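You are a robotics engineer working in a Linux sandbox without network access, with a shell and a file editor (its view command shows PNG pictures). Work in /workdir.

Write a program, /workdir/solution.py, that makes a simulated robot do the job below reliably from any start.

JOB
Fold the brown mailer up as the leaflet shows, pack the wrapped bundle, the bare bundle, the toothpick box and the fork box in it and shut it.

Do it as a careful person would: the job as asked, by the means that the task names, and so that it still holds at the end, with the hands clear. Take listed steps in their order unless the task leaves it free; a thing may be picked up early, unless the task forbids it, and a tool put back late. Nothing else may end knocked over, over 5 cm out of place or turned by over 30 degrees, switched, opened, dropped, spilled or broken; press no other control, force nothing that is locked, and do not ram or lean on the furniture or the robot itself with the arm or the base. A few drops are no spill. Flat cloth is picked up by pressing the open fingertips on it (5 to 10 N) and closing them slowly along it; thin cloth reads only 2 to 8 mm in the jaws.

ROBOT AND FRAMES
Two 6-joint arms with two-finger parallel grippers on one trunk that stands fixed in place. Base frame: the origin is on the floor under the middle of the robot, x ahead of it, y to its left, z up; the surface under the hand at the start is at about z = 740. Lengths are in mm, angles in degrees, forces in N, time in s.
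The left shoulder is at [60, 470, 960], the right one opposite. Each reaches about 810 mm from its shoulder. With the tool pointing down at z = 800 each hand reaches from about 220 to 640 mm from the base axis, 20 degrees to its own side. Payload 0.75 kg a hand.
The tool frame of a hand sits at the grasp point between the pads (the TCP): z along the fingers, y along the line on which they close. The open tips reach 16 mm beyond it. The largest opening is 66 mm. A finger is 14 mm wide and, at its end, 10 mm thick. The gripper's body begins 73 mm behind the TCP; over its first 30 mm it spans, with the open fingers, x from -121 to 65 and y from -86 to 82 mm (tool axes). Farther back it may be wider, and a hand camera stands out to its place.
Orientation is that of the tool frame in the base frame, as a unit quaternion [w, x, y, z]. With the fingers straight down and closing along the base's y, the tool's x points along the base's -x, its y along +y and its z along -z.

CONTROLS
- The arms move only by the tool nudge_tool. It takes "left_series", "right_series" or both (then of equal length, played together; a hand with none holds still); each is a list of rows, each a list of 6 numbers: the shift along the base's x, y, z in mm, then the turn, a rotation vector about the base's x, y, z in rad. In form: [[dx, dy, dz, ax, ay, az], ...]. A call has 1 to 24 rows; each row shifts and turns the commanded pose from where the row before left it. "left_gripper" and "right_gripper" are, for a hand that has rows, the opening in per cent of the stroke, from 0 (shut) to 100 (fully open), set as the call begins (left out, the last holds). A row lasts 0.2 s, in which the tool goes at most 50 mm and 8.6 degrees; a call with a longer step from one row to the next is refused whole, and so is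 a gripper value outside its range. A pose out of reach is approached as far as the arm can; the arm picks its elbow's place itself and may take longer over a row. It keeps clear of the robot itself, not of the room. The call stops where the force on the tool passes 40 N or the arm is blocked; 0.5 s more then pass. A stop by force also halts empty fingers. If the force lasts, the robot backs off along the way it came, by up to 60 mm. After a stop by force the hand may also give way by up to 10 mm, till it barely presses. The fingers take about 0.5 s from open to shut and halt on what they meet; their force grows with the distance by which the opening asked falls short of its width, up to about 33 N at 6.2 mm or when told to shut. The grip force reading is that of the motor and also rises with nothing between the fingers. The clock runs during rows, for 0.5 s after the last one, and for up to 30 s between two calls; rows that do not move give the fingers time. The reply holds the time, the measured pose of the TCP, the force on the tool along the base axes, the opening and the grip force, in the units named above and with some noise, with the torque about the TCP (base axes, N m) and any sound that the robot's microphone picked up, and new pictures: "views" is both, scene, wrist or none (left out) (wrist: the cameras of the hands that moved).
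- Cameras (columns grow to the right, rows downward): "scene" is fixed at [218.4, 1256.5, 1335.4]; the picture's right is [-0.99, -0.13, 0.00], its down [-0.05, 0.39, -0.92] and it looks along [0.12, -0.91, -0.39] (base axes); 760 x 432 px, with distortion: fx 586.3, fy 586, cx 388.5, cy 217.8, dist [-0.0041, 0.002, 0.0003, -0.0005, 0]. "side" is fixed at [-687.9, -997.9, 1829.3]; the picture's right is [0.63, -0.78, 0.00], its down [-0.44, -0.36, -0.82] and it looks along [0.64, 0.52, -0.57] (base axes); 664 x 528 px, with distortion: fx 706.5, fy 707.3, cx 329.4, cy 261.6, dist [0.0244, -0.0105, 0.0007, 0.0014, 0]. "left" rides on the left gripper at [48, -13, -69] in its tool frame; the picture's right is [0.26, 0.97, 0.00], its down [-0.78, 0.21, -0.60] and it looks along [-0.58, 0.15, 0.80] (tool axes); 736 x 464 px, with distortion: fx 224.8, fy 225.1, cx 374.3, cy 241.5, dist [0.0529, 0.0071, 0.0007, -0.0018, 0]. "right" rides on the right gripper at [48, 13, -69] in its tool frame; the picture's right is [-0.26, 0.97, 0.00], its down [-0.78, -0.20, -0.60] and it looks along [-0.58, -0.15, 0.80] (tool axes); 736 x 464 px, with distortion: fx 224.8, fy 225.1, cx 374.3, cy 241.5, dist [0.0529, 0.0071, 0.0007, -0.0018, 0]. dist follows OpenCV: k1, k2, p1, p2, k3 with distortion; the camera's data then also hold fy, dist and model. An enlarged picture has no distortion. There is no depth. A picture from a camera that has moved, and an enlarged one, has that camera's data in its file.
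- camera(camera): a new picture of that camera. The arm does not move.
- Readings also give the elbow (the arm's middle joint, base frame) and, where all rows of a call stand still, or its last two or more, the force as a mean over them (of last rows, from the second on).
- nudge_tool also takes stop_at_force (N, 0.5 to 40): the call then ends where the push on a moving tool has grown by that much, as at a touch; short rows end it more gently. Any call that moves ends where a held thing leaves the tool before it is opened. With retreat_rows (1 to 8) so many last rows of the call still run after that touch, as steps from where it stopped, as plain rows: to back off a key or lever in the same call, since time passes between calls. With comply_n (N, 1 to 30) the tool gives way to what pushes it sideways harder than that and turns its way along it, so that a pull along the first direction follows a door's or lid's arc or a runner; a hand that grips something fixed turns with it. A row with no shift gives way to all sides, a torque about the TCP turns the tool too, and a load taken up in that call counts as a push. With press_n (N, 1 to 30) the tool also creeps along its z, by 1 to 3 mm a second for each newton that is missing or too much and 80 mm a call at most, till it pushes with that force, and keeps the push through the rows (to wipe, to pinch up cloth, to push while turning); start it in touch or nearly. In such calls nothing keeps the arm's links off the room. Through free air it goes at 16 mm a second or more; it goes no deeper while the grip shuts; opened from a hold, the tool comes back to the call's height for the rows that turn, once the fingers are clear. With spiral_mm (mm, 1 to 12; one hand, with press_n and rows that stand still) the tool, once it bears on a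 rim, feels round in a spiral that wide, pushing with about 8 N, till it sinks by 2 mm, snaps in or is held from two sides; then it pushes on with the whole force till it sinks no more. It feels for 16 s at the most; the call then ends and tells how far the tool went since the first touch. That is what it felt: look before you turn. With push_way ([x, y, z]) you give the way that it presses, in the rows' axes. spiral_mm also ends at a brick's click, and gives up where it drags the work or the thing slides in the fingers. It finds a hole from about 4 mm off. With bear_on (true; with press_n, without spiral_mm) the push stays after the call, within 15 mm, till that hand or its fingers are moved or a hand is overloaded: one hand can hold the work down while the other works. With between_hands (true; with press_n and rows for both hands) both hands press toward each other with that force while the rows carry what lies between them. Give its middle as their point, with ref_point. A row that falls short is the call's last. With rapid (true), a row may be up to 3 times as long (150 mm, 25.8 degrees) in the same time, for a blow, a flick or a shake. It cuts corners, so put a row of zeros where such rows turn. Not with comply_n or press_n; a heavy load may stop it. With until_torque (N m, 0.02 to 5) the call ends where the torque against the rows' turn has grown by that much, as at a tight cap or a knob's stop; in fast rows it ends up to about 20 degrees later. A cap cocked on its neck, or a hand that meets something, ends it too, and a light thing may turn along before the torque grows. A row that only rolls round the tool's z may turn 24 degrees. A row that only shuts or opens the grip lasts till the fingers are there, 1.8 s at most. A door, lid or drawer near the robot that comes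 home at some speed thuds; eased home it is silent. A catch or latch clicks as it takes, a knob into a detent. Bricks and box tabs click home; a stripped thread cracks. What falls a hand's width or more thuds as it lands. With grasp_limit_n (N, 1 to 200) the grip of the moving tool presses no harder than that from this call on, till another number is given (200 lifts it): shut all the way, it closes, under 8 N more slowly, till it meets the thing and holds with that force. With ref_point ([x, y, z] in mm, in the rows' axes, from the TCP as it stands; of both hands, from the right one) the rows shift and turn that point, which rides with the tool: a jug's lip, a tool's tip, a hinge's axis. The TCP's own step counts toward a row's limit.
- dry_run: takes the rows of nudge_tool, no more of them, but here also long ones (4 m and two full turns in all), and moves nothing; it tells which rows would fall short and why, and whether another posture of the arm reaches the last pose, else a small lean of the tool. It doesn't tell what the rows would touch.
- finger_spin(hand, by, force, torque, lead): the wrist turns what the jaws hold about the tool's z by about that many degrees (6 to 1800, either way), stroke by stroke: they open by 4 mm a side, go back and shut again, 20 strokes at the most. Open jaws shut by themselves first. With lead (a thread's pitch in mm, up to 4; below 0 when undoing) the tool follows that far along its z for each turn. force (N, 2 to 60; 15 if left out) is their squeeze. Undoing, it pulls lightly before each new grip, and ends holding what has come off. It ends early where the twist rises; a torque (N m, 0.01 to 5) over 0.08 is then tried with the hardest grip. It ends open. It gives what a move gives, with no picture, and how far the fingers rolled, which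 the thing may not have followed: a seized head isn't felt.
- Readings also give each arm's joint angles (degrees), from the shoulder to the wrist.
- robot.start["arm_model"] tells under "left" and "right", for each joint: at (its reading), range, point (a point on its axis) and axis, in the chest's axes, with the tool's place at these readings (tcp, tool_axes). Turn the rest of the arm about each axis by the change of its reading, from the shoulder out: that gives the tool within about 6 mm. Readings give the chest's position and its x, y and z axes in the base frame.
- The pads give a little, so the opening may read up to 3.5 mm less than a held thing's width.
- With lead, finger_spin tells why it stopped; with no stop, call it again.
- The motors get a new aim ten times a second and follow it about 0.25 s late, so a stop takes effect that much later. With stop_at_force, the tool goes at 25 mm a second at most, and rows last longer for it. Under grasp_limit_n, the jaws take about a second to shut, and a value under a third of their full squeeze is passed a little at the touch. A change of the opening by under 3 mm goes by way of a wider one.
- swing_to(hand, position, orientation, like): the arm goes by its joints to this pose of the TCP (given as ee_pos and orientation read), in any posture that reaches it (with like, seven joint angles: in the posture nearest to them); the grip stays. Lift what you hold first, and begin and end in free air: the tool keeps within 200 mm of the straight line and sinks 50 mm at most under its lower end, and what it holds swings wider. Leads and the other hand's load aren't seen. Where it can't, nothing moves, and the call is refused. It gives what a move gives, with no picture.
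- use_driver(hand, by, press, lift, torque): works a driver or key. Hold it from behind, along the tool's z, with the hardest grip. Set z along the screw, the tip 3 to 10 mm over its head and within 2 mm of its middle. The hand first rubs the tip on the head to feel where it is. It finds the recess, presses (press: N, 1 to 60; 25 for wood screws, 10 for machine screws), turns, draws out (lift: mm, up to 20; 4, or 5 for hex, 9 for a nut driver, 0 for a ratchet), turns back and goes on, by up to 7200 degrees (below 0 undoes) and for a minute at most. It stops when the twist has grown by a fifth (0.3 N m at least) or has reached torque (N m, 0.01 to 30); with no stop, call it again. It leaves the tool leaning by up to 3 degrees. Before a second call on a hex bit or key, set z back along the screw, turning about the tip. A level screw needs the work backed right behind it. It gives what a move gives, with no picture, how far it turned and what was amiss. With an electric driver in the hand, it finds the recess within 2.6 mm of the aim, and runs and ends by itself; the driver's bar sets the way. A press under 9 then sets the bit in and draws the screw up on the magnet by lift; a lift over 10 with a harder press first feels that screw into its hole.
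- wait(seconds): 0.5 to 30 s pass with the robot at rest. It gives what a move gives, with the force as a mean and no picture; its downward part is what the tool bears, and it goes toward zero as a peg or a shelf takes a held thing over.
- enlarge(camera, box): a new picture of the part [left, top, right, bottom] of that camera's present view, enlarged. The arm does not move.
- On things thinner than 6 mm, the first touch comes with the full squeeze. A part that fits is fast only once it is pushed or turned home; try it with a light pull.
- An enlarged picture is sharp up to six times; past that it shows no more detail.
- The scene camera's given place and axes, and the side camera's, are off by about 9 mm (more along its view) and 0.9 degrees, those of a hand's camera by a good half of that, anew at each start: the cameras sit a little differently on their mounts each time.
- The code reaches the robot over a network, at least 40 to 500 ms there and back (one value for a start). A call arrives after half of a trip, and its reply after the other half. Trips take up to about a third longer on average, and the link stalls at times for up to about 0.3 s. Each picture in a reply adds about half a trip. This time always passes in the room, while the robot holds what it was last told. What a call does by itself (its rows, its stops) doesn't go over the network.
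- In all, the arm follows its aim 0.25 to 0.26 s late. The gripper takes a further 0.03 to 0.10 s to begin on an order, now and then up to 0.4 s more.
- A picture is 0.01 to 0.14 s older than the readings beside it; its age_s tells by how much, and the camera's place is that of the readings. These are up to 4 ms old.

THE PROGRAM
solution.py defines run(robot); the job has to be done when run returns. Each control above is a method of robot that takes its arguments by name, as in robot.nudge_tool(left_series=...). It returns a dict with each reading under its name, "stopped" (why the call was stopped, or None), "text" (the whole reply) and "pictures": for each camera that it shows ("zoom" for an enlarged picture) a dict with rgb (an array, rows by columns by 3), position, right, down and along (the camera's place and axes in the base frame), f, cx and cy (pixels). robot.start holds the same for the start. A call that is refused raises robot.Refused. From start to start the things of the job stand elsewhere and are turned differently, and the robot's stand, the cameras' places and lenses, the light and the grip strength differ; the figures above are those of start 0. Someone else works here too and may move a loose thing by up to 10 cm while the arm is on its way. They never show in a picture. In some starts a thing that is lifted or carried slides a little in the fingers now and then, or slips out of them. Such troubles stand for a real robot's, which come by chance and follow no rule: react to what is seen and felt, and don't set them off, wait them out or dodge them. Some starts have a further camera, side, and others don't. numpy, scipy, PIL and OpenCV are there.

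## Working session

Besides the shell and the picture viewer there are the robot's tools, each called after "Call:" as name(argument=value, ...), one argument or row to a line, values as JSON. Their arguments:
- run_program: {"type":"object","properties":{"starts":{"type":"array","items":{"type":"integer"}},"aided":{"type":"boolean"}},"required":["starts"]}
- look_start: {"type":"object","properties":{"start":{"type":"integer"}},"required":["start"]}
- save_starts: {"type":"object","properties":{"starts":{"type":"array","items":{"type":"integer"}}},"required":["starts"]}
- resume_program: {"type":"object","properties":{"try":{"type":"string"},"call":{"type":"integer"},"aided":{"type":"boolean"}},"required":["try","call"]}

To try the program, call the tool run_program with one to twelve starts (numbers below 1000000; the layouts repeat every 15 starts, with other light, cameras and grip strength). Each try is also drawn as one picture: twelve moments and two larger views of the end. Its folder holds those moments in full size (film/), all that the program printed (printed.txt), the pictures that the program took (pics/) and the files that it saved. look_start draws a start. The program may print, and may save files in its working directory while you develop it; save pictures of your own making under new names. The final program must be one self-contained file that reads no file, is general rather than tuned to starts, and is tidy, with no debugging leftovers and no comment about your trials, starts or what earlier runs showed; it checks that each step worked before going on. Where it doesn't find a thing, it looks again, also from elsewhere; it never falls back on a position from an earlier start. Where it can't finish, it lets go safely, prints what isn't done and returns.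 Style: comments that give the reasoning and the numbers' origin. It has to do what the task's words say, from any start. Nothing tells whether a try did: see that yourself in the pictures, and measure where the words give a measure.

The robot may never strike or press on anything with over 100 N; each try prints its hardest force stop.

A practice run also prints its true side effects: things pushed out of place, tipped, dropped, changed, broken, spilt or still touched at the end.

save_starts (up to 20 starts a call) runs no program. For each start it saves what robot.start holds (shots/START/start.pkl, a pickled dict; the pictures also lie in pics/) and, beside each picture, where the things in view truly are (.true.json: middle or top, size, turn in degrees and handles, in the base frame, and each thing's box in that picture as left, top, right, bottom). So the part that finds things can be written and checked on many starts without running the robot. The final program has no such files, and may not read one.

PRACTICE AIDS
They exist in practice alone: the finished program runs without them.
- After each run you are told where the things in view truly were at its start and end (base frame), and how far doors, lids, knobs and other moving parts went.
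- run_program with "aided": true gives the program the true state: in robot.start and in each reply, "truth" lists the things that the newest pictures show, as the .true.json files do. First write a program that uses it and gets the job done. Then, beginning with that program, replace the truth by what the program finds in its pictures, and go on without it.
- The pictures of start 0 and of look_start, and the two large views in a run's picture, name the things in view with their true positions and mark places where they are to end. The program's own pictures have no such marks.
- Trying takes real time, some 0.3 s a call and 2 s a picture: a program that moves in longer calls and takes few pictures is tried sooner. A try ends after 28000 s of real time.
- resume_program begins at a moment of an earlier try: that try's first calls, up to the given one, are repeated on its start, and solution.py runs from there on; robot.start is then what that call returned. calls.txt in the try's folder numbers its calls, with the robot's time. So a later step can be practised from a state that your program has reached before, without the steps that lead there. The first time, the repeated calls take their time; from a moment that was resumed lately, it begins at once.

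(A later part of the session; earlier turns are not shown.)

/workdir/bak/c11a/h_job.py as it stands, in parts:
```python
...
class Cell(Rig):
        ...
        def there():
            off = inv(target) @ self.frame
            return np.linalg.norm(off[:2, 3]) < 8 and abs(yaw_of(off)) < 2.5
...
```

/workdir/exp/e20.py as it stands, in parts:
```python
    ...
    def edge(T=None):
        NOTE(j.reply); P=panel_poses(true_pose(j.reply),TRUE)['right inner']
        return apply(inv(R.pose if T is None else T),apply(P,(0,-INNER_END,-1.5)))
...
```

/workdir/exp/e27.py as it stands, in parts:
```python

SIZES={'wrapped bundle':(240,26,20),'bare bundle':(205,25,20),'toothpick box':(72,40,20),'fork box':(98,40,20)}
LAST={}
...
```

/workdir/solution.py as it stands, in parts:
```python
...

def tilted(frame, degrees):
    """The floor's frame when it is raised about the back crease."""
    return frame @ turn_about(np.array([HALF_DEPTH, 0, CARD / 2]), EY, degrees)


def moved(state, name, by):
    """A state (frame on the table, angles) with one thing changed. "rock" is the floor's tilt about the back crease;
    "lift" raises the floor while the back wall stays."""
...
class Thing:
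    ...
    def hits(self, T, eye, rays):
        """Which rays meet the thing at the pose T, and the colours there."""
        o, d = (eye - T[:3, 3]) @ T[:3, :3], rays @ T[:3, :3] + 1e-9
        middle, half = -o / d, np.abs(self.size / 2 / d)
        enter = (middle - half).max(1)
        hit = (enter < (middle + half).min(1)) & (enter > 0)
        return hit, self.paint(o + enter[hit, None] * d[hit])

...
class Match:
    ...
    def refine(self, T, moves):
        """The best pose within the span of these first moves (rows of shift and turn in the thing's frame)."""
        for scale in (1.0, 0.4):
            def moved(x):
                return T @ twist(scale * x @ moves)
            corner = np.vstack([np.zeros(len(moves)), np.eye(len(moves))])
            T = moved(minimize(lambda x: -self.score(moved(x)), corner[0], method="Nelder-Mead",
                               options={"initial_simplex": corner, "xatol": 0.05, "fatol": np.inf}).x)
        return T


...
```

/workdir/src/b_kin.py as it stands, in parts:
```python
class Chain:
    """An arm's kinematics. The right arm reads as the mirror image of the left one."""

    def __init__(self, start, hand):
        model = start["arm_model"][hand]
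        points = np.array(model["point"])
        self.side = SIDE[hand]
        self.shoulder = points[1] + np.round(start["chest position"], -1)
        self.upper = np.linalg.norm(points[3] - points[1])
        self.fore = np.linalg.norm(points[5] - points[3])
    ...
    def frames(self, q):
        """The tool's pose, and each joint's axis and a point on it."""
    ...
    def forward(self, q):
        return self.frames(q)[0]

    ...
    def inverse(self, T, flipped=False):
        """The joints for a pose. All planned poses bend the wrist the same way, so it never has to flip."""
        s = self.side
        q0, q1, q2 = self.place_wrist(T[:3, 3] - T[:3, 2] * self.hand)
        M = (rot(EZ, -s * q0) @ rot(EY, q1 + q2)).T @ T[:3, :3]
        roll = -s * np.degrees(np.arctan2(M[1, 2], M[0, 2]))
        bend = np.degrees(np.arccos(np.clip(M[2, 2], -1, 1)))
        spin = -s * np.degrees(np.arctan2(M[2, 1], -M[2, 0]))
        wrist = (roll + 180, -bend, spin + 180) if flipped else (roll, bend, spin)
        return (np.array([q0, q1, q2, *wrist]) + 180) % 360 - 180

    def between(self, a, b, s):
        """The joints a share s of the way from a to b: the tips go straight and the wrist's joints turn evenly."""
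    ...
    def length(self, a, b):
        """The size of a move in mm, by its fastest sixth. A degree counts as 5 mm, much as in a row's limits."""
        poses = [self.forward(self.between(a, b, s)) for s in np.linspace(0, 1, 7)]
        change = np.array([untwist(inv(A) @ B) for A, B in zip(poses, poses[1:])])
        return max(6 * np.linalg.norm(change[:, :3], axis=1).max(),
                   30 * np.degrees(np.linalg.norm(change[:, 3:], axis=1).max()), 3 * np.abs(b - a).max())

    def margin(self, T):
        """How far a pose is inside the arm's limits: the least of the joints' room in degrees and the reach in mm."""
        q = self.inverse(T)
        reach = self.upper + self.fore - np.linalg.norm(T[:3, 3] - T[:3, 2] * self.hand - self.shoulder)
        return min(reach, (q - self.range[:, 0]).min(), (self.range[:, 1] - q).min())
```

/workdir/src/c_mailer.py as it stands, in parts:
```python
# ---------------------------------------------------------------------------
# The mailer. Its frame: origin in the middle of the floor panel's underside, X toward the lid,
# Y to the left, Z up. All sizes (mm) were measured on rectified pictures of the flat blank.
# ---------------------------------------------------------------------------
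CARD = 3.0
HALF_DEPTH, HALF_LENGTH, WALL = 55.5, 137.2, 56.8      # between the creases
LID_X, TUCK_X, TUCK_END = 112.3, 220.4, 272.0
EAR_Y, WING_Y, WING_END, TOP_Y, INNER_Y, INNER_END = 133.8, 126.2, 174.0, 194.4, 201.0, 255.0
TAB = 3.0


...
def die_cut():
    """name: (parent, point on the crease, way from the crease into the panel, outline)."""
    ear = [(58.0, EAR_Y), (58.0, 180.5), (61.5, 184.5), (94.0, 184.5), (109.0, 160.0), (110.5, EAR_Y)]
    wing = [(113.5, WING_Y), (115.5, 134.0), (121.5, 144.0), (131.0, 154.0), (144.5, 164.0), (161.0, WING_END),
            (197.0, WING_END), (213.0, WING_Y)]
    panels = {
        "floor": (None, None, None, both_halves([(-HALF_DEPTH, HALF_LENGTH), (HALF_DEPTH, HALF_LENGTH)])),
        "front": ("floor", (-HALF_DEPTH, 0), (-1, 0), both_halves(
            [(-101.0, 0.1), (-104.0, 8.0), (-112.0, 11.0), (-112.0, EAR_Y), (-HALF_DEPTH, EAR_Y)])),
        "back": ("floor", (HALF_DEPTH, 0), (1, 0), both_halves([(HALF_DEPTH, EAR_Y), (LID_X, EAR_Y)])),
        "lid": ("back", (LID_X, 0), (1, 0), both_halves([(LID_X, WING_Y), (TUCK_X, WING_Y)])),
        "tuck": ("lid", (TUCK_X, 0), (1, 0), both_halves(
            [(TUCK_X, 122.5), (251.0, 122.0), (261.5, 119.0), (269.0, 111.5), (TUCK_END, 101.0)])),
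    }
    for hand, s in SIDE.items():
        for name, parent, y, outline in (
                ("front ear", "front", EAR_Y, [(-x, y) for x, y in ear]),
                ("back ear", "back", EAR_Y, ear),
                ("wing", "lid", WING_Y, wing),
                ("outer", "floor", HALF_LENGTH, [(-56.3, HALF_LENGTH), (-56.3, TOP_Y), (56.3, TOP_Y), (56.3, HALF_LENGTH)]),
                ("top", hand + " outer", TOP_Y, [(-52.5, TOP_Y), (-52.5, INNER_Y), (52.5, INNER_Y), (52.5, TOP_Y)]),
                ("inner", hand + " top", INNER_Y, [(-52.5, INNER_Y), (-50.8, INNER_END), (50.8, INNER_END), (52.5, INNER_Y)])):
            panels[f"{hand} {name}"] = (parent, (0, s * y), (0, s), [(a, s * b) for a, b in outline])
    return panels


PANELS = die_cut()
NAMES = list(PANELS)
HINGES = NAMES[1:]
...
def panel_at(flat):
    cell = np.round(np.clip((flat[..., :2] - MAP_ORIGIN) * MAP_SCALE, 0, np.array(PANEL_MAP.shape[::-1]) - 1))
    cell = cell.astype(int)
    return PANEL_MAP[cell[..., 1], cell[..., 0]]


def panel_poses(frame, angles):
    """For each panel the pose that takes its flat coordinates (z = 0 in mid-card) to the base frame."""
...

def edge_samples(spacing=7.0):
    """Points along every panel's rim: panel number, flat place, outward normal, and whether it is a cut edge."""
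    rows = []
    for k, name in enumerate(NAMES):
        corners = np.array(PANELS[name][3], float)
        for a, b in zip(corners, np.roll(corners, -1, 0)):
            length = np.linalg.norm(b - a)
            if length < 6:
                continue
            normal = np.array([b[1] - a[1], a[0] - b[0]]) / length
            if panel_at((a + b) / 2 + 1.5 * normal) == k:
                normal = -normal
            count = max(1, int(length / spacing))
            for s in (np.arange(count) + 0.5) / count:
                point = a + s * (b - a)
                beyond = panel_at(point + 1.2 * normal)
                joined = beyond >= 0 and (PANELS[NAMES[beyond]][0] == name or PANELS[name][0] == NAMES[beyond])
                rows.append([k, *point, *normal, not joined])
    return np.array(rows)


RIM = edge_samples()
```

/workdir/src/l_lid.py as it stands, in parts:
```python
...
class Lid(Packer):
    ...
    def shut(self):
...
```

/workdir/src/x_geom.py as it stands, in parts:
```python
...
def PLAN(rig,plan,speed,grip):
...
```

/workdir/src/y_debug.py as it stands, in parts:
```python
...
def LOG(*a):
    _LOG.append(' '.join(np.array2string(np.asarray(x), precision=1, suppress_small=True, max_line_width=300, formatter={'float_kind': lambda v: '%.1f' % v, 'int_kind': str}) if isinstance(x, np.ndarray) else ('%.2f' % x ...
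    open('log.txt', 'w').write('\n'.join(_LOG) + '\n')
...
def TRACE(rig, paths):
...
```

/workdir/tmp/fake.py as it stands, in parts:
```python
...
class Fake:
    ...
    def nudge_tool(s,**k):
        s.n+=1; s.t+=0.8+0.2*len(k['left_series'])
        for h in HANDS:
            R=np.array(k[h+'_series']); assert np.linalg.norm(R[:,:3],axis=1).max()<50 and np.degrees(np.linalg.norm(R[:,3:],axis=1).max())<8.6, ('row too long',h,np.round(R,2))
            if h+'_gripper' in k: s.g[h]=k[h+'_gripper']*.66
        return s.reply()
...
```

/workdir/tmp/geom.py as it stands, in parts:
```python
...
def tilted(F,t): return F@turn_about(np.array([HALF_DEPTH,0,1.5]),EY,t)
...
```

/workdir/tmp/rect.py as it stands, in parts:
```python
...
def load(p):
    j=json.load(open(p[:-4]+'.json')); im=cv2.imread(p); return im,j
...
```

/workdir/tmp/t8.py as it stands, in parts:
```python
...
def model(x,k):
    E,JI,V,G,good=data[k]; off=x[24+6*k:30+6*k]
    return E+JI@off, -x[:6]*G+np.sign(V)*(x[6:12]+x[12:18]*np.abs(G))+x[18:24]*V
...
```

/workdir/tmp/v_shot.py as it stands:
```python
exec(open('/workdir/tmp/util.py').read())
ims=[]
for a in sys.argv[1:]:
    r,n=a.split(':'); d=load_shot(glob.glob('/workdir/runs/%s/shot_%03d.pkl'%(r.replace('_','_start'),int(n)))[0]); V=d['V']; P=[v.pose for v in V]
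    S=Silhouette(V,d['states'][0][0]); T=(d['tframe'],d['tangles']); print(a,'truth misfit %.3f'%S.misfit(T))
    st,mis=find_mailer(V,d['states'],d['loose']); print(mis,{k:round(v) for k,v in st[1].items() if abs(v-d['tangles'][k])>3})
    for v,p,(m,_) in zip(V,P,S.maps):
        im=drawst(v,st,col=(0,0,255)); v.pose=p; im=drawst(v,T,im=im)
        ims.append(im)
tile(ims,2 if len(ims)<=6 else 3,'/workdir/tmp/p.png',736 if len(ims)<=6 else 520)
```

View /workdir/tmp/p.png

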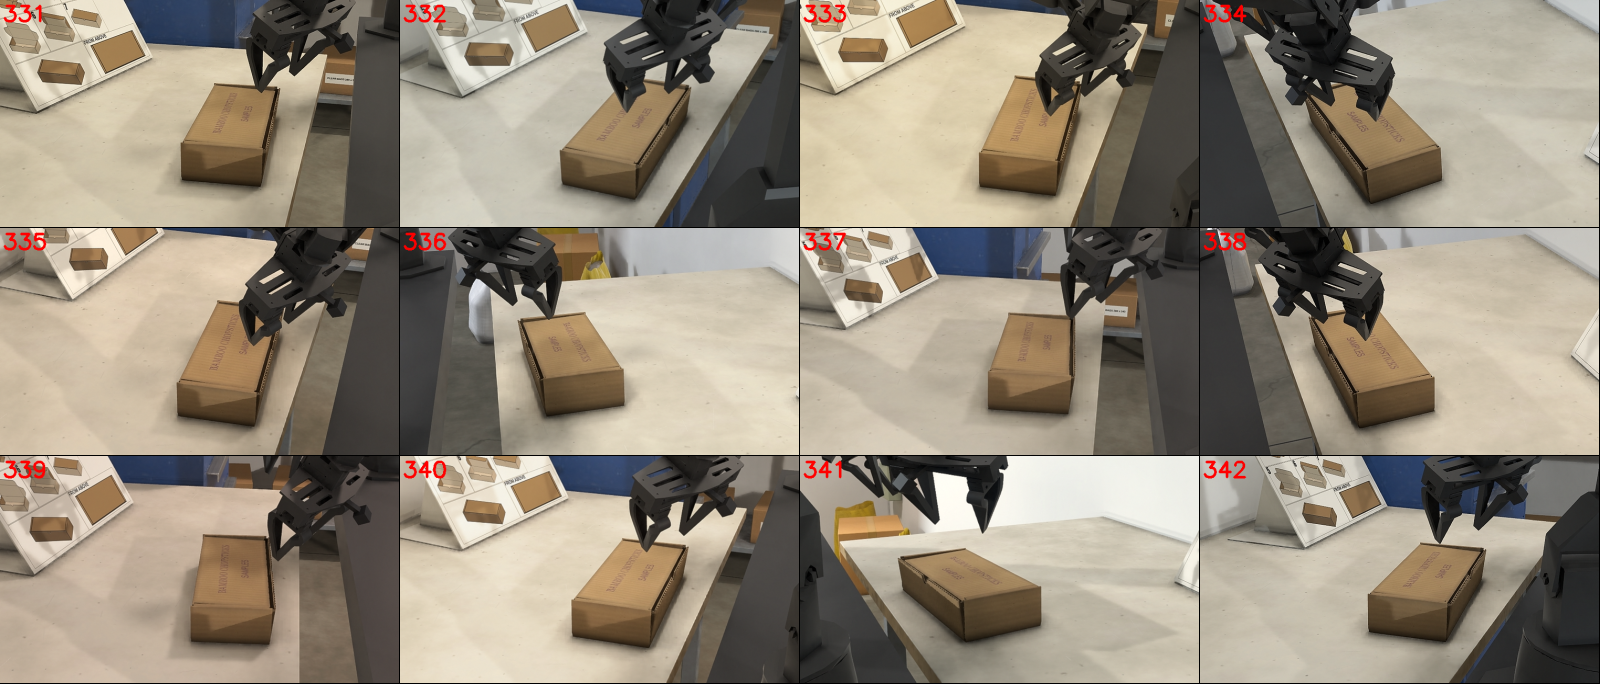

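```bash
cd /workdir; for n in 331 336 338 339; do grep -E '^(locked|hem|-16|STEP lock)' runs/084_start$n/log.txt | cut -c1-170; grep -E '^LOOK.*outer=' runs/084_start$n/log.txt | sed -E 's/\[[^]]*\]//g' | cut -c1-220; echo; done
```

```text
STEP lock the right side t=481
locked Rtop=80
hem [-13.1 -131.3 59.0] Rtop=82 Rinner=97
STEP lock the left side t=640
locked Ltop=86
hem [-13.4 131.7 59.7] Ltop=88 Linner=91 | 366,31,741/4/0
LOOK #189 0.010  5.1 err  0.3 front=85/83 back=83/83 Rfront_ear=89/89 Rback_ear=89/89 Router=89/90 Rtop=83/82 Rinner=95/97 | | 368,32,741/5/0
LOOK #242 0.012  4.1 err  0.3 front=84/84 back=84/84 Lfront_ear=90/89 Lback_ear=89/89 Louter=89/89 Ltop=84/88 Linner=95/91 | front=84 back=84 | 368,32,741/4/0

STEP lock the right side t=461
locked Router=90 Rtop=80 Rinner=100 Rback_ear=89 front=83 back=83 | 364,0,741/6/0
hem [-12.7 -132.3 58.8] Rtop=88 Rinner=93
STEP lock the left side t=609
locked Louter=90 Ltop=85 Linner=94
hem [-15.2 132.2 58.3] Ltop=89 Linner=90 | 363,-1,741/5/0
LOOK #88 0.008  5.1 err  -0.4 front=75/76 back=78/78 rock=0/-99 | Louter=1 front=76 back=78 lid=1 tuck=-1 | 365,-2,741/5/0
LOOK #188 0.019  5.9 err  -0.1 front=85/84 back=84/84 Rfront_ear=89/89 Rback_ear=90/89 Router=89/90 Rtop=84/86 Rinner=95/93 | Rtop=86 | 365,-1,741/6/0
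LOOK #239 0.021  4.9 err  -0.4 front=84/84 back=85/84 Lfront_ear=90/89 Lback_ear=90/89 Louter=90/90 Ltop=85/89 Linner=95/90 | front=84 back=84

STEP lock the right side t=467
locked Rfront_ear=89 Router=90 Rtop=79 Rinner=100 front=83 Rback_ear=89 back=83 | 354,24,741/4/0
hem [-11.4 -131.4 59.7] Rtop=86 Rinner=93
STEP lock the left side t=617
-16 [-29.5 122.1 54.0] [-3 -11 18] Louter=90 Ltop=86 Linner=95 | 354,26,741/2/0
locked Linner=94
hem [-15.5 131.2 59.0] Ltop=91 Linner=89
LOOK #188 0.046  4.2 err  -0.2 front=88/84 back=83/84 Rfront_ear=89/89 Rback_ear=89/89 Router=89/89 Rtop=84/86 Rinner=95/93 | | 355,23,741/4/0
LOOK #249 0.059  3.0 err  -0.2 front=84/84 back=84/84 Lfront_ear=90/89 Lback_ear=90/89 Louter=90/90 Ltop=84/90 Linner=95/89 | front=84 back=84 | 355,27,741/2/0

STEP lock the right side t=492
locked Rtop=80
hem [-12.6 -133.5 58.5] Rtop=82 Rinner=98
STEP lock the left side t=652
locked Ltop=87 Linner=92 | 375,27,741/5/0
hem [-15.0 129.2 58.4] Ltop=90 Linner=90
LOOK #87 0.017  5.1 err  0.1 front=76/76 back=78/78 rock=0/-99 | back=78 Router=0 lid=1 tuck=-1 | 374,28,741/5/0
LOOK #189 0.020  5.8 err  0.2 front=84/83 back=83/83 Rfront_ear=90/89 Rback_ear=89/89 Router=89/90 Rtop=84/82 Rinner=95/98 | | 375,26,741/5/0
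LOOK #244 0.019  5.1 err  -0.0 front=84/85 back=85/85 Lfront_ear=89/89 Lback_ear=89/89 Louter=90/90 Ltop=84/89 Linner=95/90 | front=85 back=85 | 376,28,741/5/0
```

```bash
cd /workdir; python3 - <<'E'
exec(open('/workdir/tmp/util.py').read())
for d in sorted(glob.glob('runs/084_*'))+sorted(glob.glob('runs/082_*')):
    o=[]
    for p in sorted(glob.glob(d+'/ck_*.pkl'))[-3:]:
        a=pickle.load(open(p,'rb'))[1]['angles']
        if a['lid']>40: o.append('%s %.0f+%.0f=%.0f t%.0f'%(p[-7:-4],a['back'],a['lid'],a['back']+a['lid'],a['tuck']))
    print(d[-3:],*o,sep='  ')
E
cat src/x_geom.py | head -30; cat tmp/dry.py; cat tmp/fake.py | head -50
```

```text
331  453 92+90=182 t88
332  481 91+89=181 t88
333  454 92+87=179 t89
334  481 90+88=178 t88
335  481 92+85=177 t89
336  477 92+86=178 t89
337  506 92+85=177 t88
338  451 92+86=178 t88
339  480 92+86=178 t87
340  529 92+92=183 t86
341  482 91+86=177 t88
342  479 92+90=182 t88
319
320  495 91+50=141 t39  508 90+50=140 t37  521 90+47=137 t37
321  444 92+51=143 t63  474 92+86=178 t89
322  446 92+86=178 t88
323  444 91+51=141 t67  474 90+87=177 t86
324  441 87+93=180 t75
325  451 92+47=139 t77  480 92+85=177 t87
326
327  439 92+91=183 t88
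328  467 91+87=177 t88
329  444 90+91=181 t88
330


from scipy.spatial import cKDTree, ConvexHull
def _box(x,y,z): return np.array([(a,b,c) for a in x for b in y for c in z],float)
def _surf(V,d=3.5):
    H=ConvexHull(V); out=[]
    for t in V[H.simplices]:
        n=int(max(np.linalg.norm(t[0]-t[1]),np.linalg.norm(t[0]-t[2]),np.linalg.norm(t[1]-t[2]))/d)+1
        a,b=np.meshgrid(np.arange(n+1),np.arange(n+1)); k=a+b<=n
        out.append(t[0]+a[k,None]/n*(t[1]-t[0])+b[k,None]/n*(t[2]-t[0]))
    P=np.concatenate(out); return P[np.unique(np.round(P/(d*.7)).astype(int),axis=0,return_index=True)[1]]
PAD=_box((-7,7),(0,9.5),(16,-13)); FING0=_box((-7.8,7.8),(1.5,15.4),(-13,-20.5))
FING=_box((-17.8,14),(1.5,23.3),(-20.5,-44)); FING2=_box((-25.7,25.7),(4,25.3),(-44,-73))
def _cyl(r,z0,z1): return np.array([(r*np.cos(a),r*np.sin(a),z) for a in np.arange(8)*np.pi/4 for z in (z0,z1)])
def _fixed(s): return {'rail':_box((-21,21),(-82,82),(-73,-99)),'plate':_box((-34,34),(-35,35),(-95,-99)),'cube':_box((39,65),(-s*13-13,-s*13+13),(-67,-93)),'motor':_box((-39,14),(-23,23),(-88,-133)),
   'd405':np.array([(x,y,z) for x,z in ((-118,-114),(-103,-90),(-62,-113),(-76,-138),(-38,-133),(-38,-115)) for y in (-23,23)],float),'wrist':_cyl(40,-133,-225)}
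_S={'pad':_surf(PAD,2),'fing':np.concatenate([_surf(FING),_surf(FING0)]),'fing2':_surf(FING2)}; _F={h:{k:(V,_surf(V,4.5)) for k,V in _fixed(SIDE[h]).items()} for h in HANDS}
_FORE=_cyl(36,0,300); _FORES=_surf(_FORE,9)
_DT={n:cv2.distanceTransform((PANEL_MAP!=k).astype(np.uint8),cv2.DIST_L2,5)/MAP_SCALE for k,n in enumerate(NAMES)}
def card_gap(P,poses,names=NAMES):
    best=(1e9,None)
    for n in names:
        L=apply(inv(poses[n]),P); c=(L[:,:2]-MAP_ORIGIN)*MAP_SCALE; cc=np.clip(c,0,np.array(PANEL_MAP.shape[::-1])-1); i=np.round(cc).astype(int)
        d=np.hypot(_DT[n][i[:,1],i[:,0]]+np.linalg.norm(c-cc,axis=1)/MAP_SCALE,np.maximum(np.abs(L[:,2])-1.5,0)).min()
        if d<best[0]: best=(d,n)
    return best

def cloud(hand,chain,q,g):
    T,ax,pt=chain.frames(q); out={}
    for s,n in ((1,'+'),(-1,'-')):
# whole job with an ideal robot: clearance warnings for a start frame
exec(open('/workdir/tmp/fake.py').read())
def THING_ERR(*a): return ''
def ANG(*a): return ''
def BIAS(*a): pass
_LOG0=LOG
def LOG(*a):
    if str(a[0]).strip().startswith(('NEAR','STEP','HALT')): _LOG0(*a)
def look(s,hands,expected=None,mishaps=(),tolerance=0):
    s.angles.update(expected or {})
    if 'left outer' in (expected or {}): s.angles.update(front=84,back=84)
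    return True
Job.look=look; Job.hand_view=lambda s,h:None; Job.in_jaws=lambda s,h,t,held:held
Job.shows=lambda *a:True
Job.pinch=lambda s,h:s.set_grip(h,2)
lay=int(sys.argv[1]); st=pickle.load(open('/workdir/shots/%d/start.pkl'%lay,'rb'))
tr={t['name']:t for f in glob.glob('/workdir/shots/%d/pics/*.true.json'%lay) for t in (lambda d:d if isinstance(d,list) else d['things'])(json.load(open(f)))}
def place_of(th):
    t=tr[th.name]; return pose(rot(EZ,t['yaw']+(90 if t['size'][1]>t['size'][0] else 0)),t['centre'])
def find_thing(thing,view,level,guess=None): return (guess if guess is not None else place_of(thing)),0.9
class R: start=st
j=Job(R); j.robot=Fake(j); m=tr['brown mailer']; j.frame=on_table(*m['centre'][:2],(m['yaw']+180)%180-90)
og=Job.set_grip
def sg(s,h,mm):
    og(s,h,mm)
    if mm==0 and s.__dict__.get('w'): s.robot.g[h]=s.arms[h].opening=s.w-1.5
Job.set_grip=sg
op=Job.pick
def pk(s,h,th,T): s.w=th.size[1]; r=op(s,h,th,T); s.w=0; return r
Job.pick=pk
ow=Job.wait
def wt(s,t): ow(s,t); s.clicks=2 if sys._getframe(1).f_code.co_name=='shut_side' and sys._getframe(1).f_locals['lean']<-15 else 0
Job.wait=wt
CHECK[0]=0; j.move({h:j.at(h,*LOOKOUTS[0]) for h in HANDS}); CHECK[0]=1
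y=j.frame[1,3]; j.line_up(on_table(383,y+np.clip(30-y,-10,10),0)); j.fold(); j.fill(); j.close(); print('JAM'); j.angles.update({'lid':10,'tuck':48,'left wing':82,'right wing':82}); j.shut(); print('calls',j.robot.n,'time',j.robot.t)
# dry run of steps with an ideal robot: prints the clearance warnings
exec(open('/workdir/tmp/geom.py').read())
def LOG(*a): print(*[np.round(x,1) if isinstance(x,(np.ndarray,float)) else x for x in a])
def SNAP(*a,**k): pass
def TRACE(*a): pass
def SAVE(*a): pass
class Fake:
    n=0; t=0
    def __init__(s,j): s.j=j; s.g={h:a.opening for h,a in j.arms.items()}
    def reply(s):
        r={'stopped':None,'text':'','time_s':s.t,'truth':[]}
        for h,a in s.j.arms.items():
            T=a.chain.forward(a.aim); x,y,z,w=Rotation.from_matrix(T[:3,:3]).as_quat()
            r.update({h+'_orientation':[w,x,y,z],h+'_ee_pos':T[:3,3],h+'_joint angles':np.insert(a.aim,2,0),h+'_opening':s.g[h],h+'_ft_force':[0,0,0]})
        return r
    def nudge_tool(s,**k):
        s.n+=1; s.t+=0.8+0.2*len(k['left_series'])
        for h in HANDS:
            R=np.array(k[h+'_series']); assert np.linalg.norm(R[:,:3],axis=1).max()<50 and np.degrees(np.linalg.norm(R[:,3:],axis=1).max())<8.6, ('row too long',h,np.round(R,2))
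            if h+'_gripper' in k: s.g[h]=k[h+'_gripper']*.66
        return s.reply()
    def wait(s,seconds): s.t+=seconds; return s.reply()
def fake(cls,path,frame=None):
    class R: start={}; Refused=Exception
    j=LOAD(cls,R,path); j.robot=Fake(j)
    if frame is not None:
        for a in j.arms.values(): a.aim=a.chain.inverse(frame@inv(j.frame)@a.goal)-a.offset; a.joints=a.aim.copy(); a.sent=a.command(a.aim)
        j.frame=frame
    return j
```

```bash
cd /workdir; tail -8 runs/082_start324/log.txt | cut -c1-200; ls runs/082_start324/shot_4*; python3 tmp/v_shot.py 082_324:441
```

```text
[157 267 14 6] err [-3.9 2.2 -9.2] 0.37 lid=73 | 359,33,742/2/0
[163 273 20 6] err [-0.8 2.6 -7.0] 0.37 lid=78 tuck=108 | 360,33,742/2/0
LOOK #427 0.000 [365.2 35.0] 2.4 err [0.9 -1.9] -0.1 lid=77/78 tuck=104/108 Rtop=84/79 Rinner=95/100 | 
eased [-11.1 -95.3 73.5] back=87 lid=91 front=83 tuck=87 | 357,36,748/-1/6
err [-2.0 1.3 -0.2] back=86 lid=96 tuck=83 | 349,32,741/-1/0
LOOK #441 0.001 [356.0 34.6] -0.1 err [2.4 0.2] -0.2 lid=93/96 tuck=75/83 Rtop=84/79 Rinner=95/100 | Linner=92 | 349,31,741/-1/0
CK 441 real 2101
END true [33 -5 13] yaw -180 tilt 0 true [-4 -4 13] yaw -1 tilt 0 true [14 53 33] yaw -91 tilt 0 true [ 13 -49  33] yaw 91 tilt 0 real 2101
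runs/082_start324/shot_416.pkl
runs/082_start324/shot_427.pkl
runs/082_start324/shot_441.pkl
082_324:441 truth misfit 0.000
0.00039676377054933913 {'tuck': 75, 'left top': 83, 'right top': 84, 'right inner': 95}
```

View /workdir/tmp/p.png

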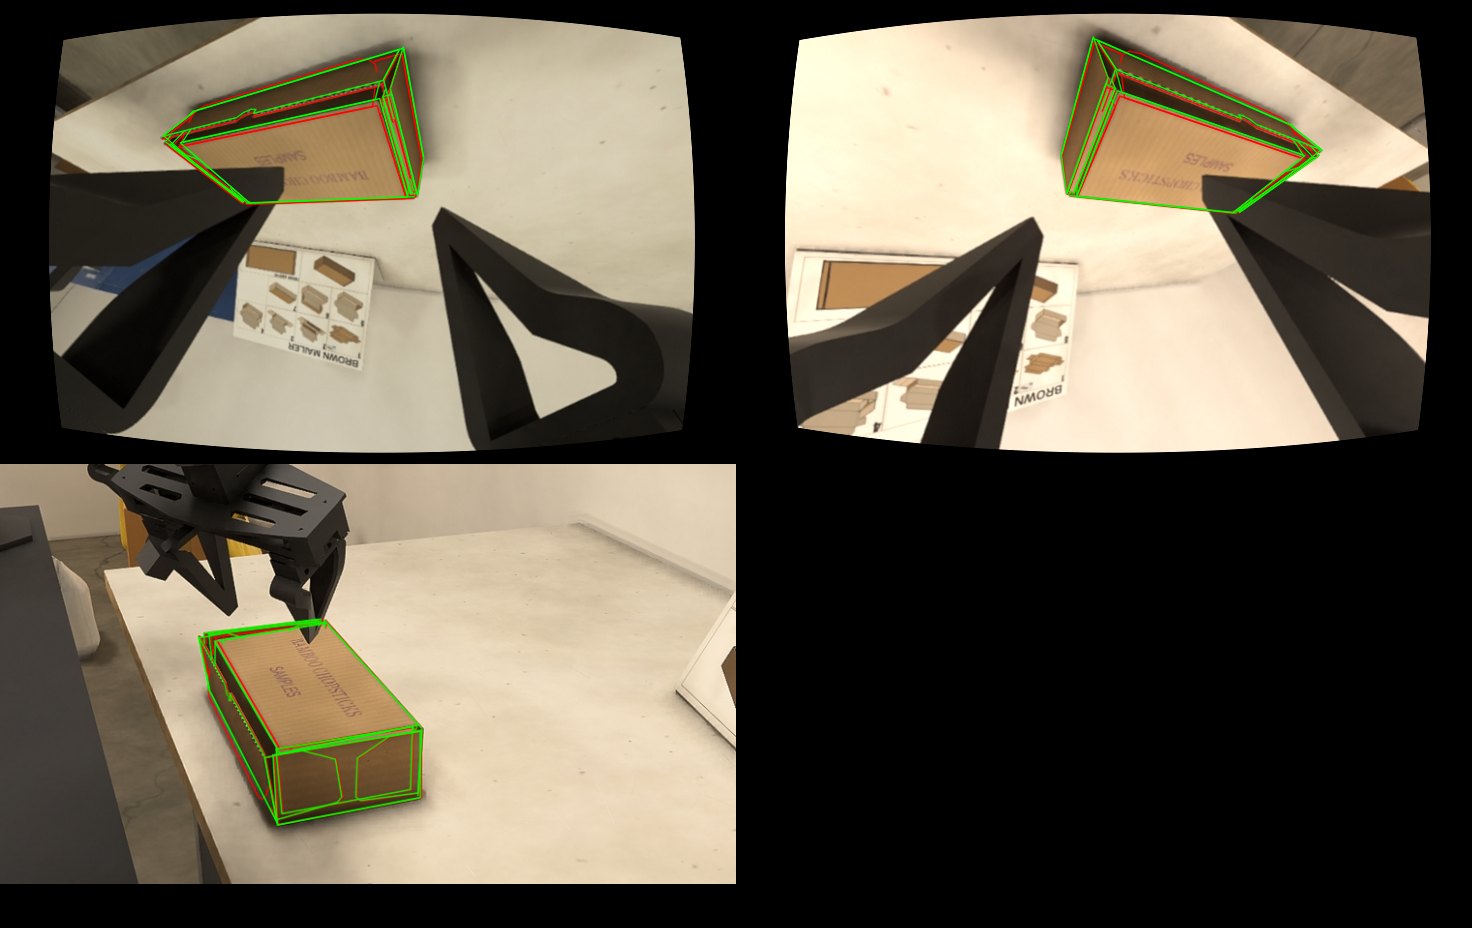

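```bash
cd /workdir; mkdir -p bak/c13b; cp -r src bak/c13b/
cat > src/a_math.py <<'E'
"""Folds the brown mailer, packs the two bundles and the two boxes in it, and shuts it.

The order is the leaflet's: front and back wall, ears, double side walls. The things go in next, while the lid is still
straight and stands clear of the opening. Wings, tuck flap and lid come last.

Three properties of the set-up shape the whole program:
- The arms are soft and their readings are some degrees off. They are calibrated on the flat blank, whose shape is
  known. A force is applied by aiming as far beyond the contact as the joints will give under it.
- A crease is elastic up to about 15 degrees. Bent farther, it springs back to half of the angle, or to 0.6 of it if it
  was held for 10 s. So each panel is overbent and held there.
- The mailer is light and slides, so one hand holds it while the other one folds.

After each step a hinged model of the mailer is fitted to new pictures, and a step that has not worked is repeated.
Units are mm, degrees, N and s. Poses are 4 x 4 matrices in the base frame, unless another frame is named.
"""
from functools import partial
from itertools import product

import cv2
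import numpy as np
from scipy.optimize import least_squares, minimize
from scipy.spatial.transform import Rotation

HANDS = ("left", "right")
SIDE = {"left": 1.0, "right": -1.0}     # the sign of y on each hand's own side
EX, EY, EZ = np.eye(3)

# From the robot's description.
TABLE = 740.0
OPEN = 66.0                             # the widest opening
TIP = np.array([0.0, 0.0, 16.0])        # the middle between the fingers' ends (tool frame)
PAD_X, PAD_Y = 7.0, 9.5                 # half of a finger's width, and its thickness
# Measured by touch: from this tool z on, a finger is about 10 mm stouter to each side.
LEDGE = -20.5


class Trouble(Exception):
    """A step cannot be done."""


class Halt(Trouble):
    """A move was stopped, or a check during a step failed."""


def other(hand):
    return HANDS[1 - HANDS.index(hand)]


# ---------------------------------------------------------------------------
# Geometry
# ---------------------------------------------------------------------------
def unit(v):
    v = np.asarray(v, float)
    return v / np.linalg.norm(v)


def expm(vector):
    return cv2.Rodrigues(np.asarray(vector, float))[0]


def logm(R):
    return Rotation.from_matrix(R).as_rotvec()


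def rot(axis, degrees):
    return expm(unit(axis) * np.radians(degrees))


def pose(R=np.eye(3), p=(0, 0, 0)):
    T = np.eye(4)
    T[:3, :3], T[:3, 3] = R, p
    return T


def inv(T):
    return pose(T[:3, :3].T, -T[:3, :3].T @ T[:3, 3])


def apply(T, points):
    return np.asarray(points, float) @ T[:3, :3].T + T[:3, 3]


def raised(T, mm):
    return pose(p=mm * EZ) @ T


def tip_of(T):
    return apply(T, TIP)


def yaw_of(T):
    return np.degrees(np.arctan2(T[1, 0], T[0, 0]))


def on_table(x, y, yaw):
    return pose(rot(EZ, yaw), (x, y, TABLE))


def turn_about(point, axis, degrees):
    R = rot(axis, degrees)
    return pose(R, point - R @ point)


def blend(A, B, s):
    """The pose a share s of the way from A to B."""
    R = expm(s * logm(B[:3, :3] @ A[:3, :3].T)) @ A[:3, :3]
    return pose(R, (1 - s) * A[:3, 3] + s * B[:3, 3])


def twist(x):
    """The pose of a small shift (mm) and turn (rad)."""
    return pose(expm(x[3:6]), x[:3])


def untwist(T):
    return np.concatenate([T[:3, 3], logm(T[:3, :3])])


def spread(mm, degrees):
    """Six standard deviations, for a shift and a turn."""
    return np.concatenate([np.broadcast_to(mm, 3), np.radians(np.broadcast_to(degrees, 3))])


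def steps(first, last, size):
    """Even steps of at most this size that lead from first to last."""
    return np.linspace(first, last, max(1, int(np.ceil(abs(last - first) / size))) + 1)[1:]


def hand_pose(place, along, across, point=TIP):
    """The TCP pose with the tool's `point` at `place`, the fingers pointing `along`, the camera toward `across`."""
    z = unit(along)
    x = unit(across - z * np.dot(across, z))
    R = np.column_stack([x, np.cross(z, x), z])
    return pose(R, place - R @ point)


def read_pose(reply, hand):
    w, x, y, z = reply[hand + "_orientation"]
    return pose(Rotation.from_quat([x, y, z, w]).as_matrix(), reply[hand + "_ee_pos"])
E
python3 - <<'E'
s=open('/workdir/src/b_kin.py').read()
s=s.replace('''    """An arm's kinematics. The right arm reads as the mirror image of the left one."""''',
'''    """An arm's kinematics, with the lengths of robot.start["arm_model"]. Of the model's seven joints the third never
    moves and is left out. The right arm reads as the mirror image of the left one."""''')
s=s.replace('''        """The joints for a pose. All planned poses bend the wrist the same way, so it never has to flip."""''',
'''        """The joints for a pose. All planned poses bend the wrist the same way, so that it never has to flip."""''')
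s=s.replace('''        """The size of a move in mm, by its fastest sixth. A degree counts as 5 mm, much as in a row's limits."""''',
'''        """The size of a move in mm, by its fastest sixth. A degree of the tool counts as 5 mm, much as in a row's
        limits, and a degree of a joint as 3 mm."""''')
open('/workdir/src/b_kin.py','w').write(s)

s=open('/workdir/src/c_mailer.py').read()
s=s.replace('''# The mailer. Its frame: origin in the middle of the floor panel's underside, X toward the lid,
# Y to the left, Z up. All sizes (mm) were measured on rectified pictures of the flat blank.
''','''# The mailer. Its frame has the origin under the middle of the floor panel, X toward the lid, Y to the left and Z up.
# A crease's angle is 0 when flat and 90 when shut. All sizes are measured on rectified pictures of the flat blank.
''')
s=s.replace('''CARD = 3.0
HALF_DEPTH, HALF_LENGTH, WALL = 55.5, 137.2, 56.8      # between the creases
LID_X, TUCK_X, TUCK_END = 112.3, 220.4, 272.0
EAR_Y, WING_Y, WING_END, TOP_Y, INNER_Y, INNER_END = 133.8, 126.2, 174.0, 194.4, 201.0, 255.0
TAB = 3.0
''','''CARD = 3.0                                              # its thickness
HALF_DEPTH, HALF_LENGTH, WALL = 55.5, 137.2, 56.8       # the floor and a wall's height, between the creases
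# Where the other creases and edges lie on the flat blank. A side flap is an outer wall, a top and an inner wall.
FRONT_END, LID_X, TUCK_X, TUCK_END = -112.0, 112.3, 220.4, 272.0
EAR_Y, WING_Y, WING_END = 133.8, 126.2, 174.0
TOP_Y, INNER_Y, INNER_END = 194.4, 201.0, 255.0
TAB = 3.0                                               # how far the two tabs stand out from an inner wall's edge
''')
s=s.replace("(-112.0, 11.0), (-112.0, EAR_Y)","(FRONT_END, 11.0), (FRONT_END, EAR_Y)")
s=s.replace('''    """name: (parent, point on the crease, way from the crease into the panel, outline)."""''','''    """For each panel: its parent, a point on its crease, the way from the crease into it, and its outline."""''')
s=s.replace('''    for hand, s in SIDE.items():
        for name, parent, y, outline in (''','''
    def strip(half, first, last):
        return [(-half, first), (-half, last), (half, last), (half, first)]
    for hand, s in SIDE.items():
        for name, parent, y, outline in (''')
s=s.replace('''[(-56.3, HALF_LENGTH), (-56.3, TOP_Y), (56.3, TOP_Y), (56.3, HALF_LENGTH)]),''','''strip(56.3, HALF_LENGTH, TOP_Y)),''')
s=s.replace('''[(-52.5, TOP_Y), (-52.5, INNER_Y), (52.5, INNER_Y), (52.5, TOP_Y)]),''','''strip(52.5, TOP_Y, INNER_Y)),''')
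s=s.replace('''INNER_Y, [(-52.5, INNER_Y), (-50.8, INNER_END),''','''INNER_Y,
                 [(-52.5, INNER_Y), (-50.8, INNER_END),''')
s=s.replace('''def edge_samples(spacing=7.0):
    """Points along every panel's rim: panel number, flat place, outward normal, and whether it is a cut edge."""''','''def tilted(frame, degrees):
    """The floor's frame when it is raised about the back crease."""
    return frame @ turn_about(np.array([HALF_DEPTH, 0, CARD / 2]), EY, degrees)


def edge_samples(spacing=7.0):
    """Points along every panel's rim, as rows of panel number, flat place and outward normal."""''')
s=s.replace('''            for s in (np.arange(count) + 0.5) / count:
                point = a + s * (b - a)
                beyond = panel_at(point + 1.2 * normal)
                joined = beyond >= 0 and (PANELS[NAMES[beyond]][0] == name or PANELS[name][0] == NAMES[beyond])
                rows.append([k, *point, *normal, not joined])
''','''            rows += [[k, *(a + s * (b - a)), *normal] for s in (np.arange(count) + 0.5) / count]
''')
open('/workdir/src/c_mailer.py','w').write(s)
E
cat > src/d_view.py <<'E'


# ---------------------------------------------------------------------------
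# Pictures
# ---------------------------------------------------------------------------
class View:
    """One picture, made free of distortion, with its camera's pose (x right, y down, z along).

    Colour is kept as "warm" (red over blue) and "green" (green over the other two). These are logarithms, in which
    shade drops out and a camera's colour cast is a plain offset: the tint, which is that of the bare table.
    """

    def __init__(self, picture):
        rgb = np.ascontiguousarray(picture["rgb"], np.uint8)
        self.K = np.array([[picture["f"], 0, picture["cx"]],
                           [0, picture.get("fy", picture["f"]), picture["cy"]], [0, 0, 1]])
        if picture.get("dist") is not None:
            rgb = cv2.undistort(rgb, self.K, np.array(picture["dist"], float))
        axes = np.array([picture["right"], picture["down"], picture["along"]], float).T
        self.given = pose(Rotation.from_matrix(axes).as_matrix(), picture["position"])
        self.pose, self.tint = self.given, np.zeros(2)      # till they are calibrated
        self.rgb = rgb
        self.size = np.array(rgb.shape[1::-1])
        # The blur and the 6 tame the grain in the dark.
        red, green, blue = np.moveaxis(np.log(cv2.GaussianBlur(rgb.astype(np.float32), (0, 0), 0.7) + 6), 2, 0)
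        # In a bright picture red runs out first. It is restored as for table and card, whose "green" is about 0.04.
        self.clipped = (red > np.log(250 + 6)).astype(np.float32)
        red = red + self.clipped * np.clip(2 * (green - 0.04) - blue - red, 0, 0.25)
        self.light = (red + green + blue) / 3
        self.warm = red - blue
        self.green = green - (red + blue) / 2
        # The lit table sets the scale. What has under a third of its brightness is the black robot or deep shadow.
        self.bright = np.percentile(self.light, 90)
        self.dark = self.bright - 1.15

    def project(self, points, camera=None):
        """The points' pixels and depths."""
        c = apply(inv(self.pose if camera is None else camera), points)
        depth = np.maximum(c[..., 2:], 1.0)
        return c[..., :2] / depth * self.K[[0, 1], [0, 1]] + self.K[:2, 2], c[..., 2]

    def rays(self, pixels):
        xy = (np.asarray(pixels, float) - self.K[:2, 2]) / self.K[[0, 1], [0, 1]]
        return np.concatenate([xy, np.ones_like(xy[..., :1])], -1) @ self.pose[:3, :3].T

    def inside(self, pixels, border=0):
        return ((pixels >= border) & (pixels <= self.size - 1 - border)).all(-1)


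def sample(image, pixels):
    pixels = np.asarray(pixels, np.float32)
    if not pixels.size:
        return np.zeros(pixels.shape[:-1], image.dtype)
    flat = pixels.reshape(-1, pixels.shape[-2], 2)
    values = cv2.remap(image, flat[..., 0], flat[..., 1], cv2.INTER_LINEAR, borderMode=cv2.BORDER_REPLICATE)
    return values.reshape(pixels.shape[:-1])


def level_grid(corner, cell, columns, rows, z):
    """Points on a level, for looking at a picture as if from straight above."""
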